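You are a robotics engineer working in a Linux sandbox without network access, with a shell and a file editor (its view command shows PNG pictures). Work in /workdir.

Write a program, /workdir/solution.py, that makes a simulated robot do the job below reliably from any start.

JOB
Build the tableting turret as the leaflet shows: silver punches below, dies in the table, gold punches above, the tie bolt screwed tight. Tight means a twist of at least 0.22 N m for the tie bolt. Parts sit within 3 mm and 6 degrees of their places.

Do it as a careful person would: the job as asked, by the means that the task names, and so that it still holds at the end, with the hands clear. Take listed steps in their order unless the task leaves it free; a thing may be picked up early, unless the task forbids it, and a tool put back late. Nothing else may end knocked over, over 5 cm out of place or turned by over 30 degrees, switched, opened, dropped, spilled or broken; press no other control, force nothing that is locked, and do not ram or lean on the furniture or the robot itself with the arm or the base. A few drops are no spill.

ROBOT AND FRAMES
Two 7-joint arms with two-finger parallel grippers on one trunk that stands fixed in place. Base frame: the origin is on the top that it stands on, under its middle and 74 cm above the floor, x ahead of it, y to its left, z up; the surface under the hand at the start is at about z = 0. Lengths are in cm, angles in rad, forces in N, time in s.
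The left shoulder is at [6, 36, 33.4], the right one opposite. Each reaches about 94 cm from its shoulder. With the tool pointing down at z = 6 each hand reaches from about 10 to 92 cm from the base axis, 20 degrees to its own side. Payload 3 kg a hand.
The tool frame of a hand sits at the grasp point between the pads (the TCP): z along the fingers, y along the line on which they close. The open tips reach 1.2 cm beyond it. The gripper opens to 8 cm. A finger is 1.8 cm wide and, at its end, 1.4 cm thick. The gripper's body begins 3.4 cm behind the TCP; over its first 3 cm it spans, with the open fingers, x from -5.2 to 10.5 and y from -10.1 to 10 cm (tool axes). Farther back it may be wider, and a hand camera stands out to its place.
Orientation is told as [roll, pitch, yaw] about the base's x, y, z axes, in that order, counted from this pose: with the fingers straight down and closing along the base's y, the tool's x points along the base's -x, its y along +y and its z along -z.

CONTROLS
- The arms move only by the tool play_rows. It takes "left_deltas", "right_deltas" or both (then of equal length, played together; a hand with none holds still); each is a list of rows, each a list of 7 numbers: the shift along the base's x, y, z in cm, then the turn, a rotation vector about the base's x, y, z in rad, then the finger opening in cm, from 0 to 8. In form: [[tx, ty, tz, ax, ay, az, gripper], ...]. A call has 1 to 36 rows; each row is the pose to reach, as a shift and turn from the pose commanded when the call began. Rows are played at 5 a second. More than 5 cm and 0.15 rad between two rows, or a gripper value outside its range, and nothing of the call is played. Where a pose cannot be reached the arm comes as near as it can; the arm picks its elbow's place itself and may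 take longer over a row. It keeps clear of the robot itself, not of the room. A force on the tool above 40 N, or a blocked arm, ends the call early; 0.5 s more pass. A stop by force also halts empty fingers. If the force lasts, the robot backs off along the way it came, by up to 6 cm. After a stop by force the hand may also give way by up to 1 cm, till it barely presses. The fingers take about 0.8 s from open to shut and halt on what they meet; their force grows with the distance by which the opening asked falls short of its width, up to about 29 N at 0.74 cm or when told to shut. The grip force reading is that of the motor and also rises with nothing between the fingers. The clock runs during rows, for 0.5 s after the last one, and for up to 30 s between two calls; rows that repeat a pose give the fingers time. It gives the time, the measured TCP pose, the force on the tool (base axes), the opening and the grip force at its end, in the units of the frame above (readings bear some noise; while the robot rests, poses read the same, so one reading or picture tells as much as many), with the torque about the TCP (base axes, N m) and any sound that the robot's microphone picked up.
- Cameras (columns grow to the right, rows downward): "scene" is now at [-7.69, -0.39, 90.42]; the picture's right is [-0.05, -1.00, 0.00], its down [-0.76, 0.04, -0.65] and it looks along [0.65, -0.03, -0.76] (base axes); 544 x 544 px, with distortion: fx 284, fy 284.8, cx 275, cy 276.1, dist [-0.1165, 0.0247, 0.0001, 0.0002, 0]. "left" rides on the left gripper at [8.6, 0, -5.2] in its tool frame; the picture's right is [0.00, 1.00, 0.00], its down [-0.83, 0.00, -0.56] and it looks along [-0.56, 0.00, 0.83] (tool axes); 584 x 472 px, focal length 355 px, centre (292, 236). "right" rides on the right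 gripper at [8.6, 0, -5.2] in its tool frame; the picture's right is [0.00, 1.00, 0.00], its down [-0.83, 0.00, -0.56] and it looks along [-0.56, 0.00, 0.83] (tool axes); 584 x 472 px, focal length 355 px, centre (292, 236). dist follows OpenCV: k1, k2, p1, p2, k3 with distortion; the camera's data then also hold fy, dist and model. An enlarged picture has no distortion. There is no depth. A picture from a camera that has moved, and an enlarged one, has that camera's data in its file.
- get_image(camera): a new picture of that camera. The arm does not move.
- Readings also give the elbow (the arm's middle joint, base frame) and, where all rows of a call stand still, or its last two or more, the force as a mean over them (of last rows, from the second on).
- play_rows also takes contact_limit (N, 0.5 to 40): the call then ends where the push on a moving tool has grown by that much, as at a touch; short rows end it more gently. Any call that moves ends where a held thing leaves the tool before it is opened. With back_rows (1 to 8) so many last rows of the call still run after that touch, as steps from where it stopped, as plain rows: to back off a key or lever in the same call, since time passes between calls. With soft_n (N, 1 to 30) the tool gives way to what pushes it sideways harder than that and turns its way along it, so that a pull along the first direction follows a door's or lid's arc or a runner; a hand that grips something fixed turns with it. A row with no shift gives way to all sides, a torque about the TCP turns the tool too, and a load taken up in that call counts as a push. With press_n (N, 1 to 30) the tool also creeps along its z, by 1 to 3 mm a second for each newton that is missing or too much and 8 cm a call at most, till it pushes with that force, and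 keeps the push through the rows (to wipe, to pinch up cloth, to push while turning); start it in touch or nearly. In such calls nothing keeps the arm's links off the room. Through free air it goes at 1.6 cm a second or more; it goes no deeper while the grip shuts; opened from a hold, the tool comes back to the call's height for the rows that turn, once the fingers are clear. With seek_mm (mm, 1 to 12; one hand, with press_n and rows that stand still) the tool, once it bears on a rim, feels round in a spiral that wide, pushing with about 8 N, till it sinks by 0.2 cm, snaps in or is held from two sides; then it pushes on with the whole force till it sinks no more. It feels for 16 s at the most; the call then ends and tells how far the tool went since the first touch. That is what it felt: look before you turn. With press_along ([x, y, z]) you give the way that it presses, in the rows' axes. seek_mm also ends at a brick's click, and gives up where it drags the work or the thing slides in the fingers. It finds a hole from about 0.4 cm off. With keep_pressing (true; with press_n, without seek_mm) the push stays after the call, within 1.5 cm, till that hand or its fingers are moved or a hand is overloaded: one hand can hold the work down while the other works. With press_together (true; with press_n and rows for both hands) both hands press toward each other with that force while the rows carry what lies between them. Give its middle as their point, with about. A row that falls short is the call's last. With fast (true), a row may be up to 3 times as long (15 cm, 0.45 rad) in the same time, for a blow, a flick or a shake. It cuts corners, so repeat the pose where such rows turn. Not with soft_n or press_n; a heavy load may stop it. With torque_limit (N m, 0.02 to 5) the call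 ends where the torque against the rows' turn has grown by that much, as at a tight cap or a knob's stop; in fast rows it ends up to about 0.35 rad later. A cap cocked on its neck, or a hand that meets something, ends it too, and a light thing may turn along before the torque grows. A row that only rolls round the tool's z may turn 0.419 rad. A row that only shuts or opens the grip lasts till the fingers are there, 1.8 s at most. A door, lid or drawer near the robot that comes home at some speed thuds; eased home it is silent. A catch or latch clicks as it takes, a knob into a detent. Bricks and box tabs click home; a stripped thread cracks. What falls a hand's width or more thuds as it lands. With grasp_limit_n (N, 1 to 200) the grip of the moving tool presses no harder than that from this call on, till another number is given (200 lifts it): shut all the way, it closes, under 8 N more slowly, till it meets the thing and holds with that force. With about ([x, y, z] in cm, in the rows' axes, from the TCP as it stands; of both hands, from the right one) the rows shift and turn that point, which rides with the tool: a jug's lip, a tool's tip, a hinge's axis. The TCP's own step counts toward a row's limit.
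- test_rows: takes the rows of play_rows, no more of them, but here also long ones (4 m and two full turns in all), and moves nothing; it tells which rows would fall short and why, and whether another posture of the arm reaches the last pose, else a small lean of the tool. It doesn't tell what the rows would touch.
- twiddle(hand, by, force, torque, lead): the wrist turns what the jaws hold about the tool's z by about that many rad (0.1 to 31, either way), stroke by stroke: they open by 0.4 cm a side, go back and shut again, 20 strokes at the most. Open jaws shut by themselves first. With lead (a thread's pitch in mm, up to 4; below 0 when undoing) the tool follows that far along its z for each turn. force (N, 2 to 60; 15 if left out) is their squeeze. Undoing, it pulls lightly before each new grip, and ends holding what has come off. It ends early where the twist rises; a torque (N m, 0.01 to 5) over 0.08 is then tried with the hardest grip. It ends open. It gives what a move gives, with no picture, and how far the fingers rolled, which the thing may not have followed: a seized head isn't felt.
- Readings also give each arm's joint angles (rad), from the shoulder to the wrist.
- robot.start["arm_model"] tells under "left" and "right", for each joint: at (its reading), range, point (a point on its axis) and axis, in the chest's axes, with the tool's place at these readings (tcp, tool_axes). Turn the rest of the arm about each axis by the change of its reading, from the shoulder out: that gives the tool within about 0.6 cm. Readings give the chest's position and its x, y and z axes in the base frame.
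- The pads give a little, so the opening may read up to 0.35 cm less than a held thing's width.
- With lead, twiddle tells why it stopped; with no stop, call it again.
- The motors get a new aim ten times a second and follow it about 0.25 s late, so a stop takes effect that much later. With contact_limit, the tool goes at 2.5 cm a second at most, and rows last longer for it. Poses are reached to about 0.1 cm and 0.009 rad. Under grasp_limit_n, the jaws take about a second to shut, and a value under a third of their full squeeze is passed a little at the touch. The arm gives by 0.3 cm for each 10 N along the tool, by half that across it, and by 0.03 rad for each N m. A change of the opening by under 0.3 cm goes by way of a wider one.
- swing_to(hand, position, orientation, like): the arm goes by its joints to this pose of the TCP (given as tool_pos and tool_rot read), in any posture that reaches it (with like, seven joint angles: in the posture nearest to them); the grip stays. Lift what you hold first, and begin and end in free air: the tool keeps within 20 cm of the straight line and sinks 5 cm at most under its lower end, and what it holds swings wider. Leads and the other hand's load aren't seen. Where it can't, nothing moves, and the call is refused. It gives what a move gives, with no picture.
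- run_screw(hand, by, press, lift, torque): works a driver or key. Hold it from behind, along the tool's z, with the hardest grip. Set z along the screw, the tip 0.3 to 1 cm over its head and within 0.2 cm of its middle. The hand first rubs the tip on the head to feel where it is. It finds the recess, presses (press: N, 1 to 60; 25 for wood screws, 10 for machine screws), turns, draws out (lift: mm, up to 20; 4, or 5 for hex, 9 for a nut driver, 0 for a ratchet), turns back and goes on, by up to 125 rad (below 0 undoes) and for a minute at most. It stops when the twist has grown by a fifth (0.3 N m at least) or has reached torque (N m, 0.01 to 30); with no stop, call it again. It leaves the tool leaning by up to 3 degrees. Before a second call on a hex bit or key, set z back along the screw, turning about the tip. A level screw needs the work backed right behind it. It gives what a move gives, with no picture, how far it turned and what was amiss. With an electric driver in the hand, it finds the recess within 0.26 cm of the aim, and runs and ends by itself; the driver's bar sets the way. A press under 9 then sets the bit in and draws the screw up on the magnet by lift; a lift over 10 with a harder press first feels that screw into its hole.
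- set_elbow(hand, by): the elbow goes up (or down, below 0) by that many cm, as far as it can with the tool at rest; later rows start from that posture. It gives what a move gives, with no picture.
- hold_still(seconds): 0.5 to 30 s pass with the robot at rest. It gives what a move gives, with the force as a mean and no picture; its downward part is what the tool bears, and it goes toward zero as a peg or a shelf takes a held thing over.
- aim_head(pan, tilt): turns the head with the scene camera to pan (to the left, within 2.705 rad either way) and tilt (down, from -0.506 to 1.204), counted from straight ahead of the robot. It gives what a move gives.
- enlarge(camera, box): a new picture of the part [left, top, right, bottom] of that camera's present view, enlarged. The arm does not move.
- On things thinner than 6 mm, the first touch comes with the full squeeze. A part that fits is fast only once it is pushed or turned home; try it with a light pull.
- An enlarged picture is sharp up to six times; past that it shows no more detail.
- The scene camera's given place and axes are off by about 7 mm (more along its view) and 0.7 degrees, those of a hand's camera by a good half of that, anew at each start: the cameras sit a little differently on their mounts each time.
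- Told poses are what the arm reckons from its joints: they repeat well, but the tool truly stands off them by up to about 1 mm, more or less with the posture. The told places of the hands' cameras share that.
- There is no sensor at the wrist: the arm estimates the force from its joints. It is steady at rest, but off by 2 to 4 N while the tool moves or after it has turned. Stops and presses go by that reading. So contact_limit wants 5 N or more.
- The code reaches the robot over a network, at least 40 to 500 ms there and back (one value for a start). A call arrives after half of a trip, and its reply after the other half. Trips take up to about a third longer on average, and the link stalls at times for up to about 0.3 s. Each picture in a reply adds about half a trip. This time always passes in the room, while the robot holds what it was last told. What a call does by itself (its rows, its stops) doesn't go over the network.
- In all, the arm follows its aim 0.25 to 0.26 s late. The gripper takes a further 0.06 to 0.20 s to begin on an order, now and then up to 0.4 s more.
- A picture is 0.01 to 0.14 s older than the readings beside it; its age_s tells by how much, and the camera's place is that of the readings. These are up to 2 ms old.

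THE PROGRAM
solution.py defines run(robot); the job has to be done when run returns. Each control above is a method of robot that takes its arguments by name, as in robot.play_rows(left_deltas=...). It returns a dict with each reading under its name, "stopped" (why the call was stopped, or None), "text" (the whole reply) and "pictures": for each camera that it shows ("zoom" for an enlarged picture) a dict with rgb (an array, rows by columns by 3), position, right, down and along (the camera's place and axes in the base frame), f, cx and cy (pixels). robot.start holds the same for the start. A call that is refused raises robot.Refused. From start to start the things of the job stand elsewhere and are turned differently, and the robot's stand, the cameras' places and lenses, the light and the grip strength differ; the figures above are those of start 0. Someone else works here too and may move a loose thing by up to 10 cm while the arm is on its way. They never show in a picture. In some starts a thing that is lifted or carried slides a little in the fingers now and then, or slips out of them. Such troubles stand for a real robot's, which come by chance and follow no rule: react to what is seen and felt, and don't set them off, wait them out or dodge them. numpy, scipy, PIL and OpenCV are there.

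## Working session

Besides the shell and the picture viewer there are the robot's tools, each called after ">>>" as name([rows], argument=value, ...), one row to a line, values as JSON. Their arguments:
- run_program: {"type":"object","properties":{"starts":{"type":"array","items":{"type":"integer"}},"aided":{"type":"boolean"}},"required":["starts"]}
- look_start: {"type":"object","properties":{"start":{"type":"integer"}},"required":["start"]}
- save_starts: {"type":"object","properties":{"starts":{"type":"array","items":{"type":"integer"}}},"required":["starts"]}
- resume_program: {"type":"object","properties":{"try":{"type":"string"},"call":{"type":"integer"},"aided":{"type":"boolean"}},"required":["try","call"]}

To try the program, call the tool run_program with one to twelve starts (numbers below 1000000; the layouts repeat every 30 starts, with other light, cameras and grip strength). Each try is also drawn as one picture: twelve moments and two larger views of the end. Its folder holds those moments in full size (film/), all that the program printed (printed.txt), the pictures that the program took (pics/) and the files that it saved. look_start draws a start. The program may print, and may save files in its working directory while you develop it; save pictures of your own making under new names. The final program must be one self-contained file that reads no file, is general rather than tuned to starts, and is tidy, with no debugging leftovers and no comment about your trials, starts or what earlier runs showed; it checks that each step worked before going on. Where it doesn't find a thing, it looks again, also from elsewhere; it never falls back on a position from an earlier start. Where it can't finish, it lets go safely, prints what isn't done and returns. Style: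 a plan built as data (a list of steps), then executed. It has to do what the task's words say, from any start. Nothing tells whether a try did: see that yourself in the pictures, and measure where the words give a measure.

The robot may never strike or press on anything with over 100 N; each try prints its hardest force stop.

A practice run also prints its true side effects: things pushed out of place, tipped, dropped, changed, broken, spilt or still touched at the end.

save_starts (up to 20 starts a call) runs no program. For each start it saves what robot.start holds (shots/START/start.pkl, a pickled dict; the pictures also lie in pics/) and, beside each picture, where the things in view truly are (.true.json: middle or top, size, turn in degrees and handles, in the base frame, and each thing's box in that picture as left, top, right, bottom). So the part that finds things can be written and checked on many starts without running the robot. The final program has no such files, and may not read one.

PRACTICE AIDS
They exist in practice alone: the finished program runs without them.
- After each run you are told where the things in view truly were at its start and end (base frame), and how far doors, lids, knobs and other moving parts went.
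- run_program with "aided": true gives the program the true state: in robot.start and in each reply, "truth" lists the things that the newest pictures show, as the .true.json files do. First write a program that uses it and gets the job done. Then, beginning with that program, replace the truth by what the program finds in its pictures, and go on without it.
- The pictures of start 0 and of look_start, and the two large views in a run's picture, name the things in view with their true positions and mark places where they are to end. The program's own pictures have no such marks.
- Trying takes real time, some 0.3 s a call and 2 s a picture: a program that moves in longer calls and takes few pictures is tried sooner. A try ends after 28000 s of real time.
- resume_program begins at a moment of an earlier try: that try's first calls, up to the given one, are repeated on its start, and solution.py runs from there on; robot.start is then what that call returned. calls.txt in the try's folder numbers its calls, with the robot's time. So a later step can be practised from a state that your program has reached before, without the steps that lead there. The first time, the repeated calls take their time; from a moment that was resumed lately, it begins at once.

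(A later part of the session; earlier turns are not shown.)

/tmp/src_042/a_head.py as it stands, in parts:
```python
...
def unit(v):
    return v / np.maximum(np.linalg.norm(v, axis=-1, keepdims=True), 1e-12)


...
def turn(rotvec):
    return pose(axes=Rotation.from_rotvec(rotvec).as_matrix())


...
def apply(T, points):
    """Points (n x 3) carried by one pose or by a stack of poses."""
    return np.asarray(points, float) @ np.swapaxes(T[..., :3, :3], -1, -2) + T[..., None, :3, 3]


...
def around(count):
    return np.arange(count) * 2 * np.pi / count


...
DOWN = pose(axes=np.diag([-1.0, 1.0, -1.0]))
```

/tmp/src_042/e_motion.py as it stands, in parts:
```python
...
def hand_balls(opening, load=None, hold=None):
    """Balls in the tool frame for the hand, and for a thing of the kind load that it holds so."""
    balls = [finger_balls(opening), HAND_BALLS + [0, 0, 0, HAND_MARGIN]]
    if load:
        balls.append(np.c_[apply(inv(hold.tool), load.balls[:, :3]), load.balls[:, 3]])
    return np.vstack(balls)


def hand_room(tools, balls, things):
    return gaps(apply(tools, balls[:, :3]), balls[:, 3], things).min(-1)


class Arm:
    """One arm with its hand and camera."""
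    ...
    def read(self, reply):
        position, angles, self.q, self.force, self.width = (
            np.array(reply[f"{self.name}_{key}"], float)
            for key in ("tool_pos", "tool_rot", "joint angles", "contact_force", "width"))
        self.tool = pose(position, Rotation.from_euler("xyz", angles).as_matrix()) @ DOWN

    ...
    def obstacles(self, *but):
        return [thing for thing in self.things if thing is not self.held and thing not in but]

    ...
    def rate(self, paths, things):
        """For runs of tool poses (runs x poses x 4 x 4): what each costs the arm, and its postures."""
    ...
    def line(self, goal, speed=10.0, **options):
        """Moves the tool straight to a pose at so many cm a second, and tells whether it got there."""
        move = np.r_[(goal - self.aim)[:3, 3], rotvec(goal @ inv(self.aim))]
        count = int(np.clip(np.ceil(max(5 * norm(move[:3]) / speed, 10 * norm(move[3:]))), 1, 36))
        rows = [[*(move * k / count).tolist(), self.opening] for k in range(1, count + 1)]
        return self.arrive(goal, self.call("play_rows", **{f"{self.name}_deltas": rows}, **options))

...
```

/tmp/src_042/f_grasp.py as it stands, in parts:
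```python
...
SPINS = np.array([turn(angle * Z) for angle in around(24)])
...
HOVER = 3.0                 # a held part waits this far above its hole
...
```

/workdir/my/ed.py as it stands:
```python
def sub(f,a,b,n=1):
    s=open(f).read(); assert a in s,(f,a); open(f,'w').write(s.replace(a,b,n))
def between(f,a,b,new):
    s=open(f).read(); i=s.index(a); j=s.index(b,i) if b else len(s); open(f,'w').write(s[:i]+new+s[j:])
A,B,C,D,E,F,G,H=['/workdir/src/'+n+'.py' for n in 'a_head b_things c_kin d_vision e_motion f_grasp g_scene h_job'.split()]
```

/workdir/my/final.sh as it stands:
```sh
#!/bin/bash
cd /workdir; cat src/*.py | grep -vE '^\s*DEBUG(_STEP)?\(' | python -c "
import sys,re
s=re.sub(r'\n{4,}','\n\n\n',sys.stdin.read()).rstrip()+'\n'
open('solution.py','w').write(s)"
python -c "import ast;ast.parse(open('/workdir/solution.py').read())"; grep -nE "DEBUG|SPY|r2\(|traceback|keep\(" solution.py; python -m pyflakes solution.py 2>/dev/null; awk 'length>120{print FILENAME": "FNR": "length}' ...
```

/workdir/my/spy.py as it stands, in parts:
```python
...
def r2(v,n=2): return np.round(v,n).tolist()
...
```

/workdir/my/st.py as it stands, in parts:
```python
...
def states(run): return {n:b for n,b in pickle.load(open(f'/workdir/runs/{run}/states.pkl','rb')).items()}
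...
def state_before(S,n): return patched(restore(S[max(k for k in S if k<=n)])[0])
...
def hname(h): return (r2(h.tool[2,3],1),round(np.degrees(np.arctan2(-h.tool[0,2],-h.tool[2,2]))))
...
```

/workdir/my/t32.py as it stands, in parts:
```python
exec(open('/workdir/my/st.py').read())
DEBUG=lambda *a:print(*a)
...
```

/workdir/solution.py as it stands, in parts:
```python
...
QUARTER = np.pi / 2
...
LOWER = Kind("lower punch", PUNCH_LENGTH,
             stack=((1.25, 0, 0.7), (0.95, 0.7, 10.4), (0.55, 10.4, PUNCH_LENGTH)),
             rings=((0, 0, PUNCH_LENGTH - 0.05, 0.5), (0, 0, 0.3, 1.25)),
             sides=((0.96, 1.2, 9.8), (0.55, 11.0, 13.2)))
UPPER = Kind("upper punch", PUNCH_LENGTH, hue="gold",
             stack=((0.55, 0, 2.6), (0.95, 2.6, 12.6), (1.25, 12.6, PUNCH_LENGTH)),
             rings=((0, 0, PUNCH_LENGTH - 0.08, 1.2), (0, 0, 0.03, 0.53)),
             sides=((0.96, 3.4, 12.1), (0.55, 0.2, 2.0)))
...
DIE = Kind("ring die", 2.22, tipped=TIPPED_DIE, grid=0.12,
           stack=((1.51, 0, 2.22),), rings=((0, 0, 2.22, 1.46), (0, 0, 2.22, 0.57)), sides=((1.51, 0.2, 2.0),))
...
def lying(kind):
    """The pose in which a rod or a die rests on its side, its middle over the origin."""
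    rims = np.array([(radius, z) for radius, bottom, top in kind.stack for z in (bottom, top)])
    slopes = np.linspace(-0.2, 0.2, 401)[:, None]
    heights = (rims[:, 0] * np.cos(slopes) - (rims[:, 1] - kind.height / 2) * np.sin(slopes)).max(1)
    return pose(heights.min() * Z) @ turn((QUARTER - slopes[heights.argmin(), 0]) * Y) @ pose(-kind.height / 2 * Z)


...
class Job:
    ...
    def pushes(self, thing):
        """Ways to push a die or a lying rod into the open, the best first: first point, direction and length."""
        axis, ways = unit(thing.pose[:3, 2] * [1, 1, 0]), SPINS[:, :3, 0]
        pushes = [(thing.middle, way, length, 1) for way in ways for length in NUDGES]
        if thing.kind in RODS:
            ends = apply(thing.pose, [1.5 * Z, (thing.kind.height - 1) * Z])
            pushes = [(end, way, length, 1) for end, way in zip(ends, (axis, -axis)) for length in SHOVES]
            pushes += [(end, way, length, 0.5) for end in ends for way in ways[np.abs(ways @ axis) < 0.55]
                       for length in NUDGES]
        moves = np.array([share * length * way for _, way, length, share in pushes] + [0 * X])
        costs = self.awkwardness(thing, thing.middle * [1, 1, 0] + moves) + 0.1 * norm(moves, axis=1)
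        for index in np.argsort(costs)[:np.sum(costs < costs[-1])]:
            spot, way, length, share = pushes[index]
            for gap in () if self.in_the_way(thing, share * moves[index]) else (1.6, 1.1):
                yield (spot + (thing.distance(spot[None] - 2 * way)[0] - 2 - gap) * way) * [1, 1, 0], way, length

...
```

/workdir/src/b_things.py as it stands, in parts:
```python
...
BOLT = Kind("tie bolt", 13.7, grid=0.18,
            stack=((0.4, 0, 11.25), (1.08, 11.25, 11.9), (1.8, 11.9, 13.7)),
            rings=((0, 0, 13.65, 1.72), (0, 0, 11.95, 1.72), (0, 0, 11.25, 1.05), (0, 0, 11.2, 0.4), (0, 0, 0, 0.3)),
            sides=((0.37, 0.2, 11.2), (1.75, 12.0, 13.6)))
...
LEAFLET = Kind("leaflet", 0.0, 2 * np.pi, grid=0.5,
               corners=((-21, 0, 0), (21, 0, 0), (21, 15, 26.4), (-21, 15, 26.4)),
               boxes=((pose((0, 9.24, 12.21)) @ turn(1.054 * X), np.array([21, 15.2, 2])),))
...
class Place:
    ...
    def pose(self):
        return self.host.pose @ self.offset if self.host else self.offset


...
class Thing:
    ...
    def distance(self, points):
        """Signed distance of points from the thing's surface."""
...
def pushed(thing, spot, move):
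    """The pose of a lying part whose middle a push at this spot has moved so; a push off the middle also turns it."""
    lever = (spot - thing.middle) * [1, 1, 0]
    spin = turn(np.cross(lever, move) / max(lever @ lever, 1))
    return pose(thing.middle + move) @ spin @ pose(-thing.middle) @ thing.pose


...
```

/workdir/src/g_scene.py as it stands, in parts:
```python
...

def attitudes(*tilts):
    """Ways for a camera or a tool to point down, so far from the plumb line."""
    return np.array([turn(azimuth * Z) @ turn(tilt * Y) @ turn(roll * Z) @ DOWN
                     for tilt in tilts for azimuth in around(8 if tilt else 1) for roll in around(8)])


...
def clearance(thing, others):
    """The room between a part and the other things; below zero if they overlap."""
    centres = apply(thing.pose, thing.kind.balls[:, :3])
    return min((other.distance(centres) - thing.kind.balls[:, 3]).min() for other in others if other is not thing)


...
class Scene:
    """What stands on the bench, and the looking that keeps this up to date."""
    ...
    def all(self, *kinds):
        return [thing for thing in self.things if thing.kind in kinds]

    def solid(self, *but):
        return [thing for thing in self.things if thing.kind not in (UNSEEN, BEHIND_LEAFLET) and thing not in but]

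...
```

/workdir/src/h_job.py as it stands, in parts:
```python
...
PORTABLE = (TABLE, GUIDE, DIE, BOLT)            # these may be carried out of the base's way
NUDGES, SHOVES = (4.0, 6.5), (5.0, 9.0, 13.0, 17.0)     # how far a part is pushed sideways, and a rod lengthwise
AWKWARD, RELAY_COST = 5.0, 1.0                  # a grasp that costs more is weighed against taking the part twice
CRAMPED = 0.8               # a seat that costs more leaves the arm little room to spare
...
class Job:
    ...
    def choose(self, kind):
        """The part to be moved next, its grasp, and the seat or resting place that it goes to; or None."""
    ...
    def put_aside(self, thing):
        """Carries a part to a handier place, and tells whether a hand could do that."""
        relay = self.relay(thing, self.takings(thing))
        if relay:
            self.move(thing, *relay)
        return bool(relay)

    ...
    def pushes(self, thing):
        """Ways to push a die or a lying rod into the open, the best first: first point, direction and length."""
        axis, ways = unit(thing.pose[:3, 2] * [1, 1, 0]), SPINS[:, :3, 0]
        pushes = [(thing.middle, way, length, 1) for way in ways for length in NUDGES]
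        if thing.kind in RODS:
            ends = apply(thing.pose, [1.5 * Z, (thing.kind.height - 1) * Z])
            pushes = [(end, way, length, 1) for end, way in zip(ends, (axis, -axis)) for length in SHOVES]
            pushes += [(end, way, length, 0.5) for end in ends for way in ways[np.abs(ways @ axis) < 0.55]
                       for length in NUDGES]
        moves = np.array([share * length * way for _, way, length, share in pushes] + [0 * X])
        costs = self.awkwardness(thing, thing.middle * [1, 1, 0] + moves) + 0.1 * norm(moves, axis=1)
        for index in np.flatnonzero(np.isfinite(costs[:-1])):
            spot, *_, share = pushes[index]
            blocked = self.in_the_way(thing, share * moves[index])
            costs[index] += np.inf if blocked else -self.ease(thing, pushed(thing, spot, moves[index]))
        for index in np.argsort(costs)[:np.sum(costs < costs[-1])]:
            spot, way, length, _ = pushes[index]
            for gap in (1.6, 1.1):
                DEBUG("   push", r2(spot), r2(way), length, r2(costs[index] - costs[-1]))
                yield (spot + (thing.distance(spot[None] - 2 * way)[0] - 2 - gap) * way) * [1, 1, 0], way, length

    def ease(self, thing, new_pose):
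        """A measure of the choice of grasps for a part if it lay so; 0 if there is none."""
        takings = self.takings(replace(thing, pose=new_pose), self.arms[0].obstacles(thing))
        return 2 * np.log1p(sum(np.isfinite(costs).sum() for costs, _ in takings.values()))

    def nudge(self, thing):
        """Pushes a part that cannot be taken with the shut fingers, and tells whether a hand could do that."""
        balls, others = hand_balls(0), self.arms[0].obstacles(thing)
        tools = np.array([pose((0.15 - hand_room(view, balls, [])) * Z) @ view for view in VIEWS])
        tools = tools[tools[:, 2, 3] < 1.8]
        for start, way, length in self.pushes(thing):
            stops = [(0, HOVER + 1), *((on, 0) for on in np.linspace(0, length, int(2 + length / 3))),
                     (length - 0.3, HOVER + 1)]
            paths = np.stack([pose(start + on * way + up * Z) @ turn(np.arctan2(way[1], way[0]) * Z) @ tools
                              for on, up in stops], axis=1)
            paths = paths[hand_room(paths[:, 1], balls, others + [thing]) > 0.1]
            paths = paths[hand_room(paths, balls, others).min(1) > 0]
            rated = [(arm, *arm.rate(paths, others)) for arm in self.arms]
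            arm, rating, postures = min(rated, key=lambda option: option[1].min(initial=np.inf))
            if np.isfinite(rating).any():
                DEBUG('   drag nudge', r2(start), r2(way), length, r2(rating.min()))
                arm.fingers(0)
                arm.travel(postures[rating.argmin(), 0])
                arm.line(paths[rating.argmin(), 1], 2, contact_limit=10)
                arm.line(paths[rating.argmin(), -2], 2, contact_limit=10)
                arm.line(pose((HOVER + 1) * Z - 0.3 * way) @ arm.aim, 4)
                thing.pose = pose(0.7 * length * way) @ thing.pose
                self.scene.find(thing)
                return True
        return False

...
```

```bash
cd /workdir && grep -n "HAND_BALLS" -B1 -A8 src/c_kin.py | head -50; cat > my/t26.py <<'E'
exec(open('/workdir/my/st.py').read())
import time
S=states('026_start86')
j=state_before(S,222); self=j
thing=b=j.scene.all(BOLT)[0]
leaf=j.scene.all(LEAFLET)[0]; leaf.pose=pose(float(sys.argv[1])*X)@leaf.pose
t=time.time()
balls, others = hand_balls(0), self.arms[0].obstacles(thing)
V=np.array([turn(az*Z)@turn(tilt*Y)@turn((roll-az)*Z)@DOWN for tilt in (0,.15,.3,.45,.6,.8) for az in around(12 if tilt else 1) for roll in around(24)])
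tools = np.array([pose((0.15 - hand_room(view, balls, [])) * Z) @ view for view in V])
tools = tools[tools[:, 2, 3] < 1.8]
axis, ways = unit(thing.pose[:3, 2] * [1, 1, 0]), SPINS[:, :3, 0]
ends = apply(thing.pose, [1.5 * Z, (thing.kind.height - 1) * Z])
pushes = [(end, way, length, 1) for end, way in zip(ends, (axis, -axis)) for length in SHOVES]
pushes += [(end, way, length, 0.5) for end in ends for way in ways[np.abs(ways @ axis) < 0.75] for length in (2.5,4,6.5) if way[0]<0]
for spot, way, length,share in pushes:
    P=pushed(thing,spot,share*length*way)
    print(r2(spot,1),r2(way),length,'ease',r2(j.ease(thing,P)),'clear',r2(clearance(replace(thing,pose=P),j.scene.solid(thing))),end='')
    for gap in (1.6,1.1):
            start=(spot + (thing.distance(spot[None] - 2 * way)[0] - 2 - gap) * way) * [1, 1, 0]
            stops = [(0, HOVER + 1), *((on, 0) for on in np.linspace(0, length, int(2 + length / 3))),
                     (length - 0.3, HOVER + 1)]
            paths = np.stack([pose(start + on * way + up * Z) @ turn(np.arctan2(way[1], way[0]) * Z) @ tools
                              for on, up in stops], axis=1)
            n0=len(paths)
            paths = paths[hand_room(paths[:, 1], balls, others + [thing]) > 0.1]; n1=len(paths)
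            paths = paths[hand_room(paths, balls, others).min(1) > 0]
            rated = [(arm, *arm.rate(paths, others)) for arm in self.arms]
            print('  |',n0,n1,len(paths),[(int(np.isfinite(r[1]).sum()),r2(r[1].min(initial=np.inf))) for r in rated],end='')
    print('',round(time.time()-t))
E
export OMP_NUM_THREADS=1 OPENBLAS_NUM_THREADS=1; python my/t26.py 0 > /tmp/a.txt & python my/t26.py -0.6 > /tmp/b.txt; wait; cat /tmp/a.txt; echo; cat /tmp/b.txt
```

```text
15-# Balls (x, y, z, radius) in the tool frame: the gripper's body, the box on its back, its camera, the flange.
16:HAND_BALLS = np.array(
17-    [(x, y, -4.4, 1.0) for x in (-1.0, 1.0) for y in np.linspace(-9.2, 9.2, 15)]
18-    + [(0, y, z, 2.25) for z in (-6.7, -9.4) for y in np.linspace(-8.1, 8.1, 9)] + [(0, 0, -8.2, 3.0)]
19-    + [(-4.3, y, z, 1.15) for y in (-0.8, 0.8) for z in (-5.8, -7.9)]
20-    + [(4.3, 0, -8.8, 1.0), (6.3, 0, -7.9, 1.0), (9.05, 0, -6.6, 2.0)]
21-    + [(0, 0, -13, 4.7), (0, 0, -17, 4.7), (0, -3.6, -12.6, 3.8), (0, 3.6, -12.6, 3.8)]
22-    + [(x, y, -13, 2.0) for x in (-1.0, 1.0) for y in (-6.8, 6.8)])
23-
24-
[48.2, 6.2, 0.6] [-0.16, -0.99, 0.0] 5.0 ease 0.0 clear 1.07  | 1008 52 22 [(22, 0.15), (19, 0.28)]  | 1008 2 2 [(2, 0.15), (2, 0.38)] 1
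[48.2, 6.2, 0.6] [-0.16, -0.99, 0.0] 9.0 ease 0.0 clear 0.44  | 1008 52 14 [(14, 0.16), (13, 0.51)]  | 1008 2 2 [(2, 0.17), (1, 0.85)] 2
[48.2, 6.2, 0.6] [-0.16, -0.99, 0.0] 13.0 ease 0.0 clear -0.19  | 1008 52 1 [(1, 0.36), (1, 0.86)]  | 1008 2 1 [(1, 0.4), (1, 0.87)] 3
[48.2, 6.2, 0.6] [-0.16, -0.99, 0.0] 17.0 ease 0.0 clear -0.82  | 1008 52 0 [(0, inf), (0, inf)]  | 1008 2 0 [(0, inf), (0, inf)] 4
[46.4, -4.8, 1.9] [0.16, 0.99, -0.0] 5.0 ease 0.0 clear 1.67  | 1008 0 0 [(0, inf), (0, inf)]  | 1008 0 0 [(0, inf), (0, inf)] 5
[46.4, -4.8, 1.9] [0.16, 0.99, -0.0] 9.0 ease 0.0 clear 1.05  | 1008 0 0 [(0, inf), (0, inf)]  | 1008 0 0 [(0, inf), (0, inf)] 6
[46.4, -4.8, 1.9] [0.16, 0.99, -0.0] 13.0 ease 0.0 clear 0.46  | 1008 0 0 [(0, inf), (0, inf)]  | 1008 0 0 [(0, inf), (0, inf)] 6
[46.4, -4.8, 1.9] [0.16, 0.99, -0.0] 17.0 ease 0.0 clear -0.1  | 1008 0 0 [(0, inf), (0, inf)]  | 1008 0 0 [(0, inf), (0, inf)] 7
[48.2, 6.2, 0.6] [-0.71, 0.71, 0.0] 2.5 ease 2.2 clear 2.04  | 1008 18 12 [(11, 0.46), (10, 1.38)]  | 1008 20 9 [(8, 0.47), (5, 1.7)] 9
[48.2, 6.2, 0.6] [-0.71, 0.71, 0.0] 4 ease 2.2 clear 1.4  | 1008 18 10 [(9, 0.47), (7, 1.94)]  | 1008 20 8 [(7, 0.48), (4, 2.1)] 10
[48.2, 6.2, 0.6] [-0.71, 0.71, 0.0] 6.5 ease 5.78 clear 0.85  | 1008 18 0 [(0, inf), (0, inf)]  | 1008 20 0 [(0, inf), (0, inf)] 11
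[48.2, 6.2, 0.6] [-0.87, 0.5, 0.0] 2.5 ease 2.77 clear 2.05  | 1008 19 10 [(9, 0.39), (5, 1.43)]  | 1008 18 10 [(9, 0.43), (5, 1.76)] 12
[48.2, 6.2, 0.6] [-0.87, 0.5, 0.0] 4 ease 1.39 clear 1.88  | 1008 19 9 [(8, 0.49), (5, 2.2)]  | 1008 18 6 [(6, 0.48), (4, 2.09)] 13
[48.2, 6.2, 0.6] [-0.87, 0.5, 0.0] 6.5 ease 5.99 clear 1.73  | 1008 19 3 [(2, 0.91), (0, inf)]  | 1008 18 0 [(0, inf), (0, inf)] 15
[48.2, 6.2, 0.6] [-0.97, 0.26, 0.0] 2.5 ease 2.77 clear 2.01  | 1008 16 8 [(7, 0.3), (4, 1.55)]  | 1008 19 8 [(7, 0.47), (4, 1.87)] 16
[48.2, 6.2, 0.6] [-0.97, 0.26, 0.0] 4 ease 1.39 clear 2.12  | 1008 16 6 [(6, 0.51), (4, 2.1)]  | 1008 19 5 [(5, 0.5), (2, 2.31)] 17
[48.2, 6.2, 0.6] [-0.97, 0.26, 0.0] 6.5 ease 5.13 clear 2.04  | 1008 16 2 [(2, 0.88), (0, inf)]  | 1008 19 1 [(1, 0.55), (0, inf)] 18
[48.2, 6.2, 0.6] [-1.0, 0.0, 0.0] 2.5 ease 2.2 clear 1.96  | 1008 15 7 [(7, 0.39), (4, 1.54)]  | 1008 19 8 [(7, 0.43), (5, 1.75)] 19
[48.2, 6.2, 0.6] [-1.0, 0.0, 0.0] 4 ease 1.39 clear 2.04  | 1008 15 5 [(4, 0.49), (4, 2.22)]  | 1008 19 6 [(5, 0.48), (4, 2.09)] 20
[48.2, 6.2, 0.6] [-1.0, 0.0, 0.0] 6.5 ease 3.22 clear 1.65  | 1008 15 1 [(1, 0.92), (0, inf)]  | 1008 19 1 [(1, 0.52), (0, inf)] 21
[48.2, 6.2, 0.6] [-0.97, -0.26, 0.0] 2.5 ease 2.2 clear 1.9  | 1008 9 4 [(4, 0.29), (3, 1.49)]  | 1008 21 9 [(8, 0.33), (4, 1.69)] 22
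[48.2, 6.2, 0.6] [-0.97, -0.26, 0.0] 4 ease 1.39 clear 1.94  | 1008 9 3 [(3, 0.5), (2, 1.91)]  | 1008 21 5 [(5, 0.5), (4, 1.9)] 23
[48.2, 6.2, 0.6] [-0.97, -0.26, 0.0] 6.5 ease 3.89 clear 1.3  | 1008 9 0 [(0, inf), (0, inf)]  | 1008 21 0 [(0, inf), (0, inf)] 24
[48.2, 6.2, 0.6] [-0.87, -0.5, 0.0] 2.5 ease 2.2 clear 1.83  | 1008 12 6 [(6, 0.36), (1, 1.41)]  | 1008 25 12 [(11, 0.38), (6, 1.35)] 25
[48.2, 6.2, 0.6] [-0.87, -0.5, 0.0] 4 ease 1.39 clear 1.83  | 1008 12 2 [(2, 0.51), (1, 1.55)]  | 1008 25 9 [(8, 0.51), (6, 1.61)] 26
[48.2, 6.2, 0.6] [-0.87, -0.5, 0.0] 6.5 ease 4.61 clear 1.35  | 1008 12 0 [(0, inf), (0, inf)]  | 1008 25 1 [(1, 0.84), (0, inf)] 27
[46.4, -4.8, 1.9] [-0.71, 0.71, 0.0] 2.5 ease 3.22 clear 0.01  | 1008 0 0 [(0, inf), (0, inf)]  | 1008 0 0 [(0, inf), (0, inf)] 28
[46.4, -4.8, 1.9] [-0.71, 0.71, 0.0] 4 ease 3.58 clear -1.06  | 1008 0 0 [(0, inf), (0, inf)]  | 1008 0 0 [(0, inf), (0, inf)] 29
[46.4, -4.8, 1.9] [-0.71, 0.71, 0.0] 6.5 ease 4.61 clear -1.69  | 1008 0 0 [(0, inf), (0, inf)]  | 1008 0 0 [(0, inf), (0, inf)] 29
[46.4, -4.8, 1.9] [-0.87, 0.5, 0.0] 2.5 ease 3.22 clear -0.33  | 1008 0 0 [(0, inf), (0, inf)]  | 1008 0 0 [(0, inf), (0, inf)] 30
[46.4, -4.8, 1.9] [-0.87, 0.5, 0.0] 4 ease 3.58 clear -1.58  | 1008 0 0 [(0, inf), (0, inf)]  | 1008 0 0 [(0, inf), (0, inf)] 31
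[46.4, -4.8, 1.9] [-0.87, 0.5, 0.0] 6.5 ease 4.16 clear -2.39  | 1008 0 0 [(0, inf), (0, inf)]  | 1008 0 0 [(0, inf), (0, inf)] 32
[46.4, -4.8, 1.9] [-0.97, 0.26, 0.0] 2.5 ease 2.77 clear -0.52  | 1008 0 0 [(0, inf), (0, inf)]  | 1008 0 0 [(0, inf), (0, inf)] 33
[46.4, -4.8, 1.9] [-0.97, 0.26, 0.0] 4 ease 3.58 clear -1.88  | 1008 0 0 [(0, inf), (0, inf)]  | 1008 0 0 [(0, inf), (0, inf)] 34
[46.4, -4.8, 1.9] [-0.97, 0.26, 0.0] 6.5 ease 4.16 clear -2.88  | 1008 0 0 [(0, inf), (0, inf)]  | 1008 0 0 [(0, inf), (0, inf)] 34
[46.4, -4.8, 1.9] [-1.0, 0.0, 0.0] 2.5 ease 2.77 clear -0.55  | 1008 0 0 [(0, inf), (0, inf)]  | 1008 0 0 [(0, inf), (0, inf)] 35
[46.4, -4.8, 1.9] [-1.0, 0.0, 0.0] 4 ease 2.77 clear -1.93  | 1008 0 0 [(0, inf), (0, inf)]  | 1008 0 0 [(0, inf), (0, inf)] 36
[46.4, -4.8, 1.9] [-1.0, 0.0, 0.0] 6.5 ease 4.97 clear -3.52  | 1008 0 0 [(0, inf), (0, inf)]  | 1008 0 0 [(0, inf), (0, inf)] 37
[46.4, -4.8, 1.9] [-0.97, -0.26, 0.0] 2.5 ease 2.77 clear -0.42  | 1008 0 0 [(0, inf), (0, inf)]  | 1008 0 0 [(0, inf), (0, inf)] 38
[46.4, -4.8, 1.9] [-0.97, -0.26, 0.0] 4 ease 3.22 clear -1.74  | 1008 0 0 [(0, inf), (0, inf)]  | 1008 0 0 [(0, inf), (0, inf)] 39
[46.4, -4.8, 1.9] [-0.97, -0.26, 0.0] 6.5 ease 3.22 clear -3.82  | 1008 0 0 [(0, inf), (0, inf)]  | 1008 0 0 [(0, inf), (0, inf)] 39
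[46.4, -4.8, 1.9] [-0.87, -0.5, 0.0] 2.5 ease 2.2 clear -0.14  | 1008 0 0 [(0, inf), (0, inf)]  | 1008 0 0 [(0, inf), (0, inf)] 40
[46.4, -4.8, 1.9] [-0.87, -0.5, 0.0] 4 ease 2.77 clear -1.3  | 1008 0 0 [(0, inf), (0, inf)]  | 1008 0 0 [(0, inf), (0, inf)] 41
[46.4, -4.8, 1.9] [-0.87, -0.5, 0.0] 6.5 ease 2.2 clear -3.16  | 1008 0 0 [(0, inf), (0, inf)]  | 1008 0 0 [(0, inf), (0, inf)] 42

[48.2, 6.2, 0.6] [-0.16, -0.99, 0.0] 5.0 ease 0.0 clear 1.07  | 1008 34 15 [(15, 0.45), (12, 0.57)]  | 1008 0 0 [(0, inf), (0, inf)] 1
[48.2, 6.2, 0.6] [-0.16, -0.99, 0.0] 9.0 ease 0.0 clear 0.44  | 1008 34 8 [(8, 0.56), (8, 0.59)]  | 1008 0 0 [(0, inf), (0, inf)] 2
[48.2, 6.2, 0.6] [-0.16, -0.99, 0.0] 13.0 ease 0.0 clear -0.19  | 1008 34 0 [(0, inf), (0, inf)]  | 1008 0 0 [(0, inf), (0, inf)] 3
[48.2, 6.2, 0.6] [-0.16, -0.99, 0.0] 17.0 ease 0.0 clear -0.82  | 1008 34 0 [(0, inf), (0, inf)]  | 1008 0 0 [(0, inf), (0, inf)] 4
[46.4, -4.8, 1.9] [0.16, 0.99, -0.0] 5.0 ease 0.0 clear 1.1  | 1008 0 0 [(0, inf), (0, inf)]  | 1008 0 0 [(0, inf), (0, inf)] 5
[46.4, -4.8, 1.9] [0.16, 0.99, -0.0] 9.0 ease 0.0 clear 0.5  | 1008 0 0 [(0, inf), (0, inf)]  | 1008 0 0 [(0, inf), (0, inf)] 5
[46.4, -4.8, 1.9] [0.16, 0.99, -0.0] 13.0 ease 0.0 clear -0.06  | 1008 0 0 [(0, inf), (0, inf)]  | 1008 0 0 [(0, inf), (0, inf)] 6
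[46.4, -4.8, 1.9] [0.16, 0.99, -0.0] 17.0 ease 0.0 clear -0.43  | 1008 0 0 [(0, inf), (0, inf)]  | 1008 0 0 [(0, inf), (0, inf)] 7
[48.2, 6.2, 0.6] [-0.71, 0.71, 0.0] 2.5 ease 0.0 clear 2.04  | 1008 0 0 [(0, inf), (0, inf)]  | 1008 12 4 [(3, 0.49), (2, 1.7)] 8
[48.2, 6.2, 0.6] [-0.71, 0.71, 0.0] 4 ease 2.2 clear 1.4  | 1008 0 0 [(0, inf), (0, inf)]  | 1008 12 4 [(3, 0.51), (2, 2.1)] 9
[48.2, 6.2, 0.6] [-0.71, 0.71, 0.0] 6.5 ease 3.22 clear 0.85  | 1008 0 0 [(0, inf), (0, inf)]  | 1008 12 0 [(0, inf), (0, inf)] 10
[48.2, 6.2, 0.6] [-0.87, 0.5, 0.0] 2.5 ease 2.2 clear 2.05  | 1008 0 0 [(0, inf), (0, inf)]  | 1008 11 6 [(6, 0.43), (3, 1.76)] 11
[48.2, 6.2, 0.6] [-0.87, 0.5, 0.0] 4 ease 1.39 clear 1.88  | 1008 0 0 [(0, inf), (0, inf)]  | 1008 11 4 [(4, 0.5), (2, 2.21)] 12
[48.2, 6.2, 0.6] [-0.87, 0.5, 0.0] 6.5 ease 5.99 clear 1.73  | 1008 0 0 [(0, inf), (0, inf)]  | 1008 11 0 [(0, inf), (0, inf)] 12
[48.2, 6.2, 0.6] [-0.97, 0.26, 0.0] 2.5 ease 2.2 clear 2.01  | 1008 0 0 [(0, inf), (0, inf)]  | 1008 6 3 [(3, 0.5), (2, 1.87)] 13
[48.2, 6.2, 0.6] [-0.97, 0.26, 0.0] 4 ease 1.39 clear 2.12  | 1008 0 0 [(0, inf), (0, inf)]  | 1008 6 2 [(2, 0.52), (1, 2.34)] 14
[48.2, 6.2, 0.6] [-0.97, 0.26, 0.0] 6.5 ease 5.13 clear 2.04  | 1008 0 0 [(0, inf), (0, inf)]  | 1008 6 0 [(0, inf), (0, inf)] 15
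[48.2, 6.2, 0.6] [-1.0, 0.0, 0.0] 2.5 ease 1.39 clear 1.96  | 1008 0 0 [(0, inf), (0, inf)]  | 1008 7 2 [(2, 0.43), (1, 1.75)] 16
[48.2, 6.2, 0.6] [-1.0, 0.0, 0.0] 4 ease 0.0 clear 2.04  | 1008 0 0 [(0, inf), (0, inf)]  | 1008 7 1 [(1, 0.53), (1, 2.85)] 17
[48.2, 6.2, 0.6] [-1.0, 0.0, 0.0] 6.5 ease 3.22 clear 1.65  | 1008 0 0 [(0, inf), (0, inf)]  | 1008 7 0 [(0, inf), (0, inf)] 18
[48.2, 6.2, 0.6] [-0.97, -0.26, 0.0] 2.5 ease 1.39 clear 1.9  | 1008 0 0 [(0, inf), (0, inf)]  | 1008 0 0 [(0, inf), (0, inf)] 19
[48.2, 6.2, 0.6] [-0.97, -0.26, 0.0] 4 ease 1.39 clear 1.94  | 1008 0 0 [(0, inf), (0, inf)]  | 1008 0 0 [(0, inf), (0, inf)] 20
[48.2, 6.2, 0.6] [-0.97, -0.26, 0.0] 6.5 ease 3.89 clear 1.3  | 1008 0 0 [(0, inf), (0, inf)]  | 1008 0 0 [(0, inf), (0, inf)] 21
[48.2, 6.2, 0.6] [-0.87, -0.5, 0.0] 2.5 ease 0.0 clear 1.83  | 1008 0 0 [(0, inf), (0, inf)]  | 1008 0 0 [(0, inf), (0, inf)] 21
[48.2, 6.2, 0.6] [-0.87, -0.5, 0.0] 4 ease 1.39 clear 1.83  | 1008 0 0 [(0, inf), (0, inf)]  | 1008 0 0 [(0, inf), (0, inf)] 22
[48.2, 6.2, 0.6] [-0.87, -0.5, 0.0] 6.5 ease 4.61 clear 1.35  | 1008 0 0 [(0, inf), (0, inf)]  | 1008 0 0 [(0, inf), (0, inf)] 23
[46.4, -4.8, 1.9] [-0.71, 0.71, 0.0] 2.5 ease 0.0 clear 0.01  | 1008 0 0 [(0, inf), (0, inf)]  | 1008 0 0 [(0, inf), (0, inf)] 24
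[46.4, -4.8, 1.9] [-0.71, 0.71, 0.0] 4 ease 2.77 clear -1.06  | 1008 0 0 [(0, inf), (0, inf)]  | 1008 0 0 [(0, inf), (0, inf)] 25
[46.4, -4.8, 1.9] [-0.71, 0.71, 0.0] 6.5 ease 4.16 clear -1.69  | 1008 0 0 [(0, inf), (0, inf)]  | 1008 0 0 [(0, inf), (0, inf)] 26
[46.4, -4.8, 1.9] [-0.87, 0.5, 0.0] 2.5 ease 2.2 clear -0.33  | 1008 0 0 [(0, inf), (0, inf)]  | 1008 0 0 [(0, inf), (0, inf)] 27
[46.4, -4.8, 1.9] [-0.87, 0.5, 0.0] 4 ease 3.58 clear -1.58  | 1008 0 0 [(0, inf), (0, inf)]  | 1008 0 0 [(0, inf), (0, inf)] 28
[46.4, -4.8, 1.9] [-0.87, 0.5, 0.0] 6.5 ease 4.16 clear -2.39  | 1008 0 0 [(0, inf), (0, inf)]  | 1008 0 0 [(0, inf), (0, inf)] 29
[46.4, -4.8, 1.9] [-0.97, 0.26, 0.0] 2.5 ease 2.2 clear -0.52  | 1008 0 0 [(0, inf), (0, inf)]  | 1008 0 0 [(0, inf), (0, inf)] 29
[46.4, -4.8, 1.9] [-0.97, 0.26, 0.0] 4 ease 3.58 clear -1.88  | 1008 0 0 [(0, inf), (0, inf)]  | 1008 0 0 [(0, inf), (0, inf)] 30
[46.4, -4.8, 1.9] [-0.97, 0.26, 0.0] 6.5 ease 2.77 clear -2.88  | 1008 0 0 [(0, inf), (0, inf)]  | 1008 0 0 [(0, inf), (0, inf)] 31
[46.4, -4.8, 1.9] [-1.0, 0.0, 0.0] 2.5 ease 2.2 clear -0.55  | 1008 0 0 [(0, inf), (0, inf)]  | 1008 0 0 [(0, inf), (0, inf)] 32
[46.4, -4.8, 1.9] [-1.0, 0.0, 0.0] 4 ease 2.77 clear -1.93  | 1008 0 0 [(0, inf), (0, inf)]  | 1008 0 0 [(0, inf), (0, inf)] 33
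[46.4, -4.8, 1.9] [-1.0, 0.0, 0.0] 6.5 ease 4.16 clear -3.52  | 1008 0 0 [(0, inf), (0, inf)]  | 1008 0 0 [(0, inf), (0, inf)] 34
[46.4, -4.8, 1.9] [-0.97, -0.26, 0.0] 2.5 ease 2.2 clear -0.42  | 1008 0 0 [(0, inf), (0, inf)]  | 1008 0 0 [(0, inf), (0, inf)] 35
[46.4, -4.8, 1.9] [-0.97, -0.26, 0.0] 4 ease 3.22 clear -1.74  | 1008 0 0 [(0, inf), (0, inf)]  | 1008 0 0 [(0, inf), (0, inf)] 36
[46.4, -4.8, 1.9] [-0.97, -0.26, 0.0] 6.5 ease 2.2 clear -3.82  | 1008 0 0 [(0, inf), (0, inf)]  | 1008 0 0 [(0, inf), (0, inf)] 37
[46.4, -4.8, 1.9] [-0.87, -0.5, 0.0] 2.5 ease 0.0 clear -0.14  | 1008 0 0 [(0, inf), (0, inf)]  | 1008 0 0 [(0, inf), (0, inf)] 37
[46.4, -4.8, 1.9] [-0.87, -0.5, 0.0] 4 ease 2.77 clear -1.3  | 1008 0 0 [(0, inf), (0, inf)]  | 1008 0 0 [(0, inf), (0, inf)] 38
[46.4, -4.8, 1.9] [-0.87, -0.5, 0.0] 6.5 ease 0.0 clear -3.16  | 1008 0 0 [(0, inf), (0, inf)]  | 1008 0 0 [(0, inf), (0, inf)] 39
```

```bash
cd /workdir && cat > my/e26.py <<'E'
exec(open('/workdir/my/ed.py').read())
between(G,'def attitudes(*tilts):','SWEEP = ','''def attitudes(*tilts, azimuths=8, rolls=8):
    """Ways for a camera or a tool to point down, so far from the plumb line."""
    return np.array([turn(azimuth * Z) @ turn(tilt * Y) @ turn(roll * Z) @ DOWN
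                     for tilt in tilts for azimuth in around(azimuths if tilt else 1) for roll in around(rolls)])


VIEWS, SIDE_VIEWS = attitudes(0, 0.3, 0.55, 0.8), attitudes(0.85, 1.05, 1.25)
''')
sub(H,'''NUDGES, SHOVES = (4.0, 6.5), (5.0, 9.0, 13.0, 17.0)     # how far a part is pushed sideways, and a rod lengthwise
''','''NUDGES, SHOVES = (2.5, 4.0, 6.5), (5.0, 9.0, 13.0, 17.0)    # how far a part is pushed sideways, and a rod lengthwise
POKES = attitudes(0, 0.15, 0.3, 0.45, 0.6, 0.8, azimuths=16, rolls=32)
''')
sub(H,'np.abs(ways @ axis) < 0.55]','np.abs(ways @ axis) < 0.65]')
sub(H,'''        tools = np.array([pose((0.15 - hand_room(view, balls, [])) * Z) @ view for view in VIEWS])
''','''        tools = np.array([pose((0.15 - room) * Z) for room in hand_room(POKES, balls, [])]) @ POKES
''')
E
python my/e26.py; cat > my/t26b.py <<'E'
exec(open('/workdir/my/st.py').read())
import time
S=states('026_start86')
LAST=[]
def DEBUG(*a):
    if 'push' in a[0]: LAST[:]=a[1:4]
    if 'nudge' in a[0]: print(*a,end=' ')
for seed in map(int,sys.argv[1:]):
    rg=np.random.default_rng(seed)
    j=state_before(S,222)
    b=j.scene.all(BOLT)[0]
    leaf=j.scene.all(LEAFLET)[0]; d=rg.uniform(-.8,.3); leaf.pose=pose(d*X)@leaf.pose
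    b.pose=pose(rg.normal(0,.12,3)*[1,1,0])@b.pose
    Arm.fingers=Arm.travel=Arm.line=lambda *a,**k:True
    print(seed,r2(d),end=' '); t=time.time()
    for k in range(6):
        c=j.choose(BOLT)
        if c: print('TAKE',c[1].arm.name,r2(c[1].cost),hname(c[1].hold),r2(c[2].pose[:3,3]),end=' '); break
        P0=b.pose.copy()
        def find(s,t):
            t.pose=P0; spot,way,length=np.array(LAST[0]),np.array(LAST[1]),LAST[2]
            share=1 if abs(way@P0[:3,2])>.9 else .5
            t.pose=pushed(t,spot,share*(length-rg.uniform(.2,.9))*way)
        Scene.find=find
        j.move=lambda *a:print('ASIDE',end=' ')
        if j.put_aside(b): break
        if not j.nudge(b): print('STUCK',end=' '); break
    print(round(time.time()-t),flush=True)
E
export OMP_NUM_THREADS=1 OPENBLAS_NUM_THREADS=1; python my/t26b.py 0 1 2 3 4 5 > /tmp/a.txt & python my/t26b.py 6 7 8 9 10 11 > /tmp/b.txt; wait; cat /tmp/a.txt /tmp/b.txt
```

```text
0 -0.1    drag nudge [50.01, 5.22, 0.0] [-0.87, 0.5, 0.0] 2.5 0.32 TAKE left 11.41 (7.0, -106) [23.0, -24.8, 0.4] 20
1 -0.24    drag nudge [49.74, 5.86, 0.0] [-0.97, 0.26, 0.0] 2.5 0.28 TAKE left 11.31 (7.0, -106) [23.0, -24.8, 0.4] 23
2 -0.51    drag nudge [49.79, 4.48, 0.0] [-0.71, 0.71, 0.0] 4.0 0.5 TAKE left 11.29 (7.0, -106) [23.0, -24.8, 0.4] 19
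3 -0.71    drag nudge [49.55, 4.58, 0.0] [-0.71, 0.71, 0.0] 4.0 0.5 TAKE left 13.02 (4.5, -106) [23.0, -24.8, 0.4] 14
4 0.24    drag nudge [49.84, 4.73, 0.0] [-0.71, 0.71, 0.0] 2.5 0.32 TAKE left 9.33 (7.0, -90) [16.2, -18.0, 0.4] 22
5 0.09    drag nudge [49.7, 4.5, 0.0] [-0.71, 0.71, 0.0] 2.5 0.33 TAKE left 11.37 (7.0, -106) [23.0, -24.8, 0.4] 23
6 -0.21    drag nudge [50.07, 4.22, 0.0] [-0.71, 0.71, 0.0] 4.0 0.47 TAKE left 11.21 (7.0, -106) [23.0, -24.8, 0.4] 22
7 -0.11    drag nudge [50.06, 5.11, 0.0] [-0.87, 0.5, 0.0] 2.5 0.31 TAKE left 11.31 (7.0, -106) [23.0, -24.8, 0.4] 20
8 -0.44    drag nudge [49.7, 4.37, 0.0] [-0.71, 0.71, 0.0] 4.0 0.5 TAKE left 11.37 (7.0, -106) [23.0, -24.8, 0.4] 20
9 0.16    drag nudge [50.05, 4.94, 0.0] [-0.87, 0.5, 0.0] 2.5 0.28 TAKE left 11.32 (7.0, -106) [23.0, -24.8, 0.4] 22
10 0.25    drag nudge [49.77, 4.44, 0.0] [-0.71, 0.71, 0.0] 6.5 0.94 TAKE left 10.1 (3.0, -75) [16.2, -18.0, 0.4] 16
11 -0.66    drag nudge [49.67, 5.03, 0.0] [-0.71, 0.71, 0.0] 4.0 0.5 TAKE left 11.26 (7.0, -106) [23.0, -24.8, 0.4] 19
```

```bash
cd /workdir && cat > my/e26.py <<'E'
exec(open('/workdir/my/ed.py').read())
sub(H,'''        for index in np.argsort(costs)[:np.sum(costs < costs[-1])]:''','''        for index in np.argsort(costs[:-1])[:np.sum(costs < costs[-1] - self.ease(thing, thing.pose))]:''')
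E
python my/e26.py; export OMP_NUM_THREADS=1 OPENBLAS_NUM_THREADS=1; python my/t26b.py 0 3 > /tmp/a.txt &
cat > my/t26c.py <<'E'
exec(open('/workdir/my/st.py').read())
import time
S=states('026_start86')
def DEBUG(*a):
    if 'nudge' in a[0]: print(*a,end=' ')
Arm.fingers=Arm.travel=Arm.line=lambda *a,**k:True
Scene.find=lambda s,t:None
for kind,P in ((DIE,pose((45,-10,0))),(DIE,pose((47.5,22,0))),(DIE,pose((34.5,-12,0))@lying(DIE)),(LOWER,pose((34.8,-20,0))@turn(QUARTER*Z)@lying(LOWER)),(UPPER,pose((47.2,24,0))@turn(QUARTER*Z)@lying(UPPER))):
    j=state_before(S,222); t=j.scene.all(kind)[0]; t.place=None; t.pose=P; t0=time.time()
    print(kind.name,r2(t.middle),r2(j.ease(t,t.pose)),end=' '); print(j.nudge(t),r2(j.ease(t,t.pose)),round(time.time()-t0),flush=True)
E
python my/t26c.py; wait; cat /tmp/a.txt; my/final.sh; diff /tmp/solution_044.py solution.py
```

```text
ring die [45.0, -10.0, 1.11] 0.0 False 0.0 21
ring die [47.5, 22.0, 1.11] 6.73 False 6.73 6
ring die [34.5, -12.0, 1.51] 0.0 False 0.0 37
lower punch [34.8, -20.0, 1.07] 0.0 False 0.0 42
upper punch [47.2, 24.0, 1.07] 0.0    drag nudge [47.2, 15.73, 0.0] [0.0, 1.0, 0.0] 17.0 0.12 True 7.52 3
0 -0.1    drag nudge [50.01, 5.22, 0.0] [-0.87, 0.5, 0.0] 2.5 0.32 TAKE left 11.41 (7.0, -106) [23.0, -24.8, 0.4] 21
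3 -0.71    drag nudge [49.55, 4.58, 0.0] [-0.71, 0.71, 0.0] 4.0 0.5 TAKE left 13.02 (4.5, -106) [23.0, -24.8, 0.4] 14
  2264  14875 118097 solution.py
328a329,335
> def pushed(thing, spot, move):
>     """The pose of a lying part whose middle a push at this spot has moved so; a push off the middle also turns it."""
>     lever = (spot - thing.middle) * [1, 1, 0]
>     spin = turn(np.cross(lever, move) / max(lever @ lever, 1))
>     return pose(thing.middle + move) @ spin @ pose(-thing.middle) @ thing.pose
> 
> 
1322c1329
< def attitudes(*tilts):
---
> def attitudes(*tilts, azimuths=8, rolls=8):
1325c1332
<                      for tilt in tilts for azimuth in around(8 if tilt else 1) for roll in around(8)])
---
>                      for tilt in tilts for azimuth in around(azimuths if tilt else 1) for roll in around(rolls)])
1752c1759,1760
< NUDGES, SHOVES = (4.0, 6.5), (5.0, 9.0, 13.0, 17.0)     # how far a part is pushed sideways, and a rod lengthwise
---
> NUDGES, SHOVES = (2.5, 4.0, 6.5), (5.0, 9.0, 13.0, 17.0)    # how far a part is pushed sideways, and a rod lengthwise
> POKES = attitudes(0, 0.15, 0.3, 0.45, 0.6, 0.8, azimuths=16, rolls=32)
2041c2049
<             pushes += [(end, way, length, 0.5) for end in ends for way in ways[np.abs(ways @ axis) < 0.55]
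---
>             pushes += [(end, way, length, 0.5) for end in ends for way in ways[np.abs(ways @ axis) < 0.65]
2045,2047c2053,2059
<         for index in np.argsort(costs)[:np.sum(costs < costs[-1])]:
<             spot, way, length, share = pushes[index]
<             for gap in () if self.in_the_way(thing, share * moves[index]) else (1.6, 1.1):
---
>         for index in np.flatnonzero(np.isfinite(costs[:-1])):
>             spot, *_, share = pushes[index]
>             blocked = self.in_the_way(thing, share * moves[index])
>             costs[index] += np.inf if blocked else -self.ease(thing, pushed(thing, spot, moves[index]))
>         for index in np.argsort(costs[:-1])[:np.sum(costs < costs[-1] - self.ease(thing, thing.pose))]:
>             spot, way, length, _ = pushes[index]
>             for gap in (1.6, 1.1):
2049a2062,2066
>     def ease(self, thing, new_pose):
>         """A measure of the choice of grasps for a part if it lay so; 0 if there is none."""
>         takings = self.takings(replace(thing, pose=new_pose), self.arms[0].obstacles(thing))
>         return 2 * np.log1p(sum(np.isfinite(costs).sum() for costs, _ in takings.values()))
> 
2053c2070
<         tools = np.array([pose((0.15 - hand_room(view, balls, [])) * Z) @ view for view in VIEWS])
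---
>         tools = np.array([pose((0.15 - room) * Z) for room in hand_room(POKES, balls, [])]) @ POKES
```

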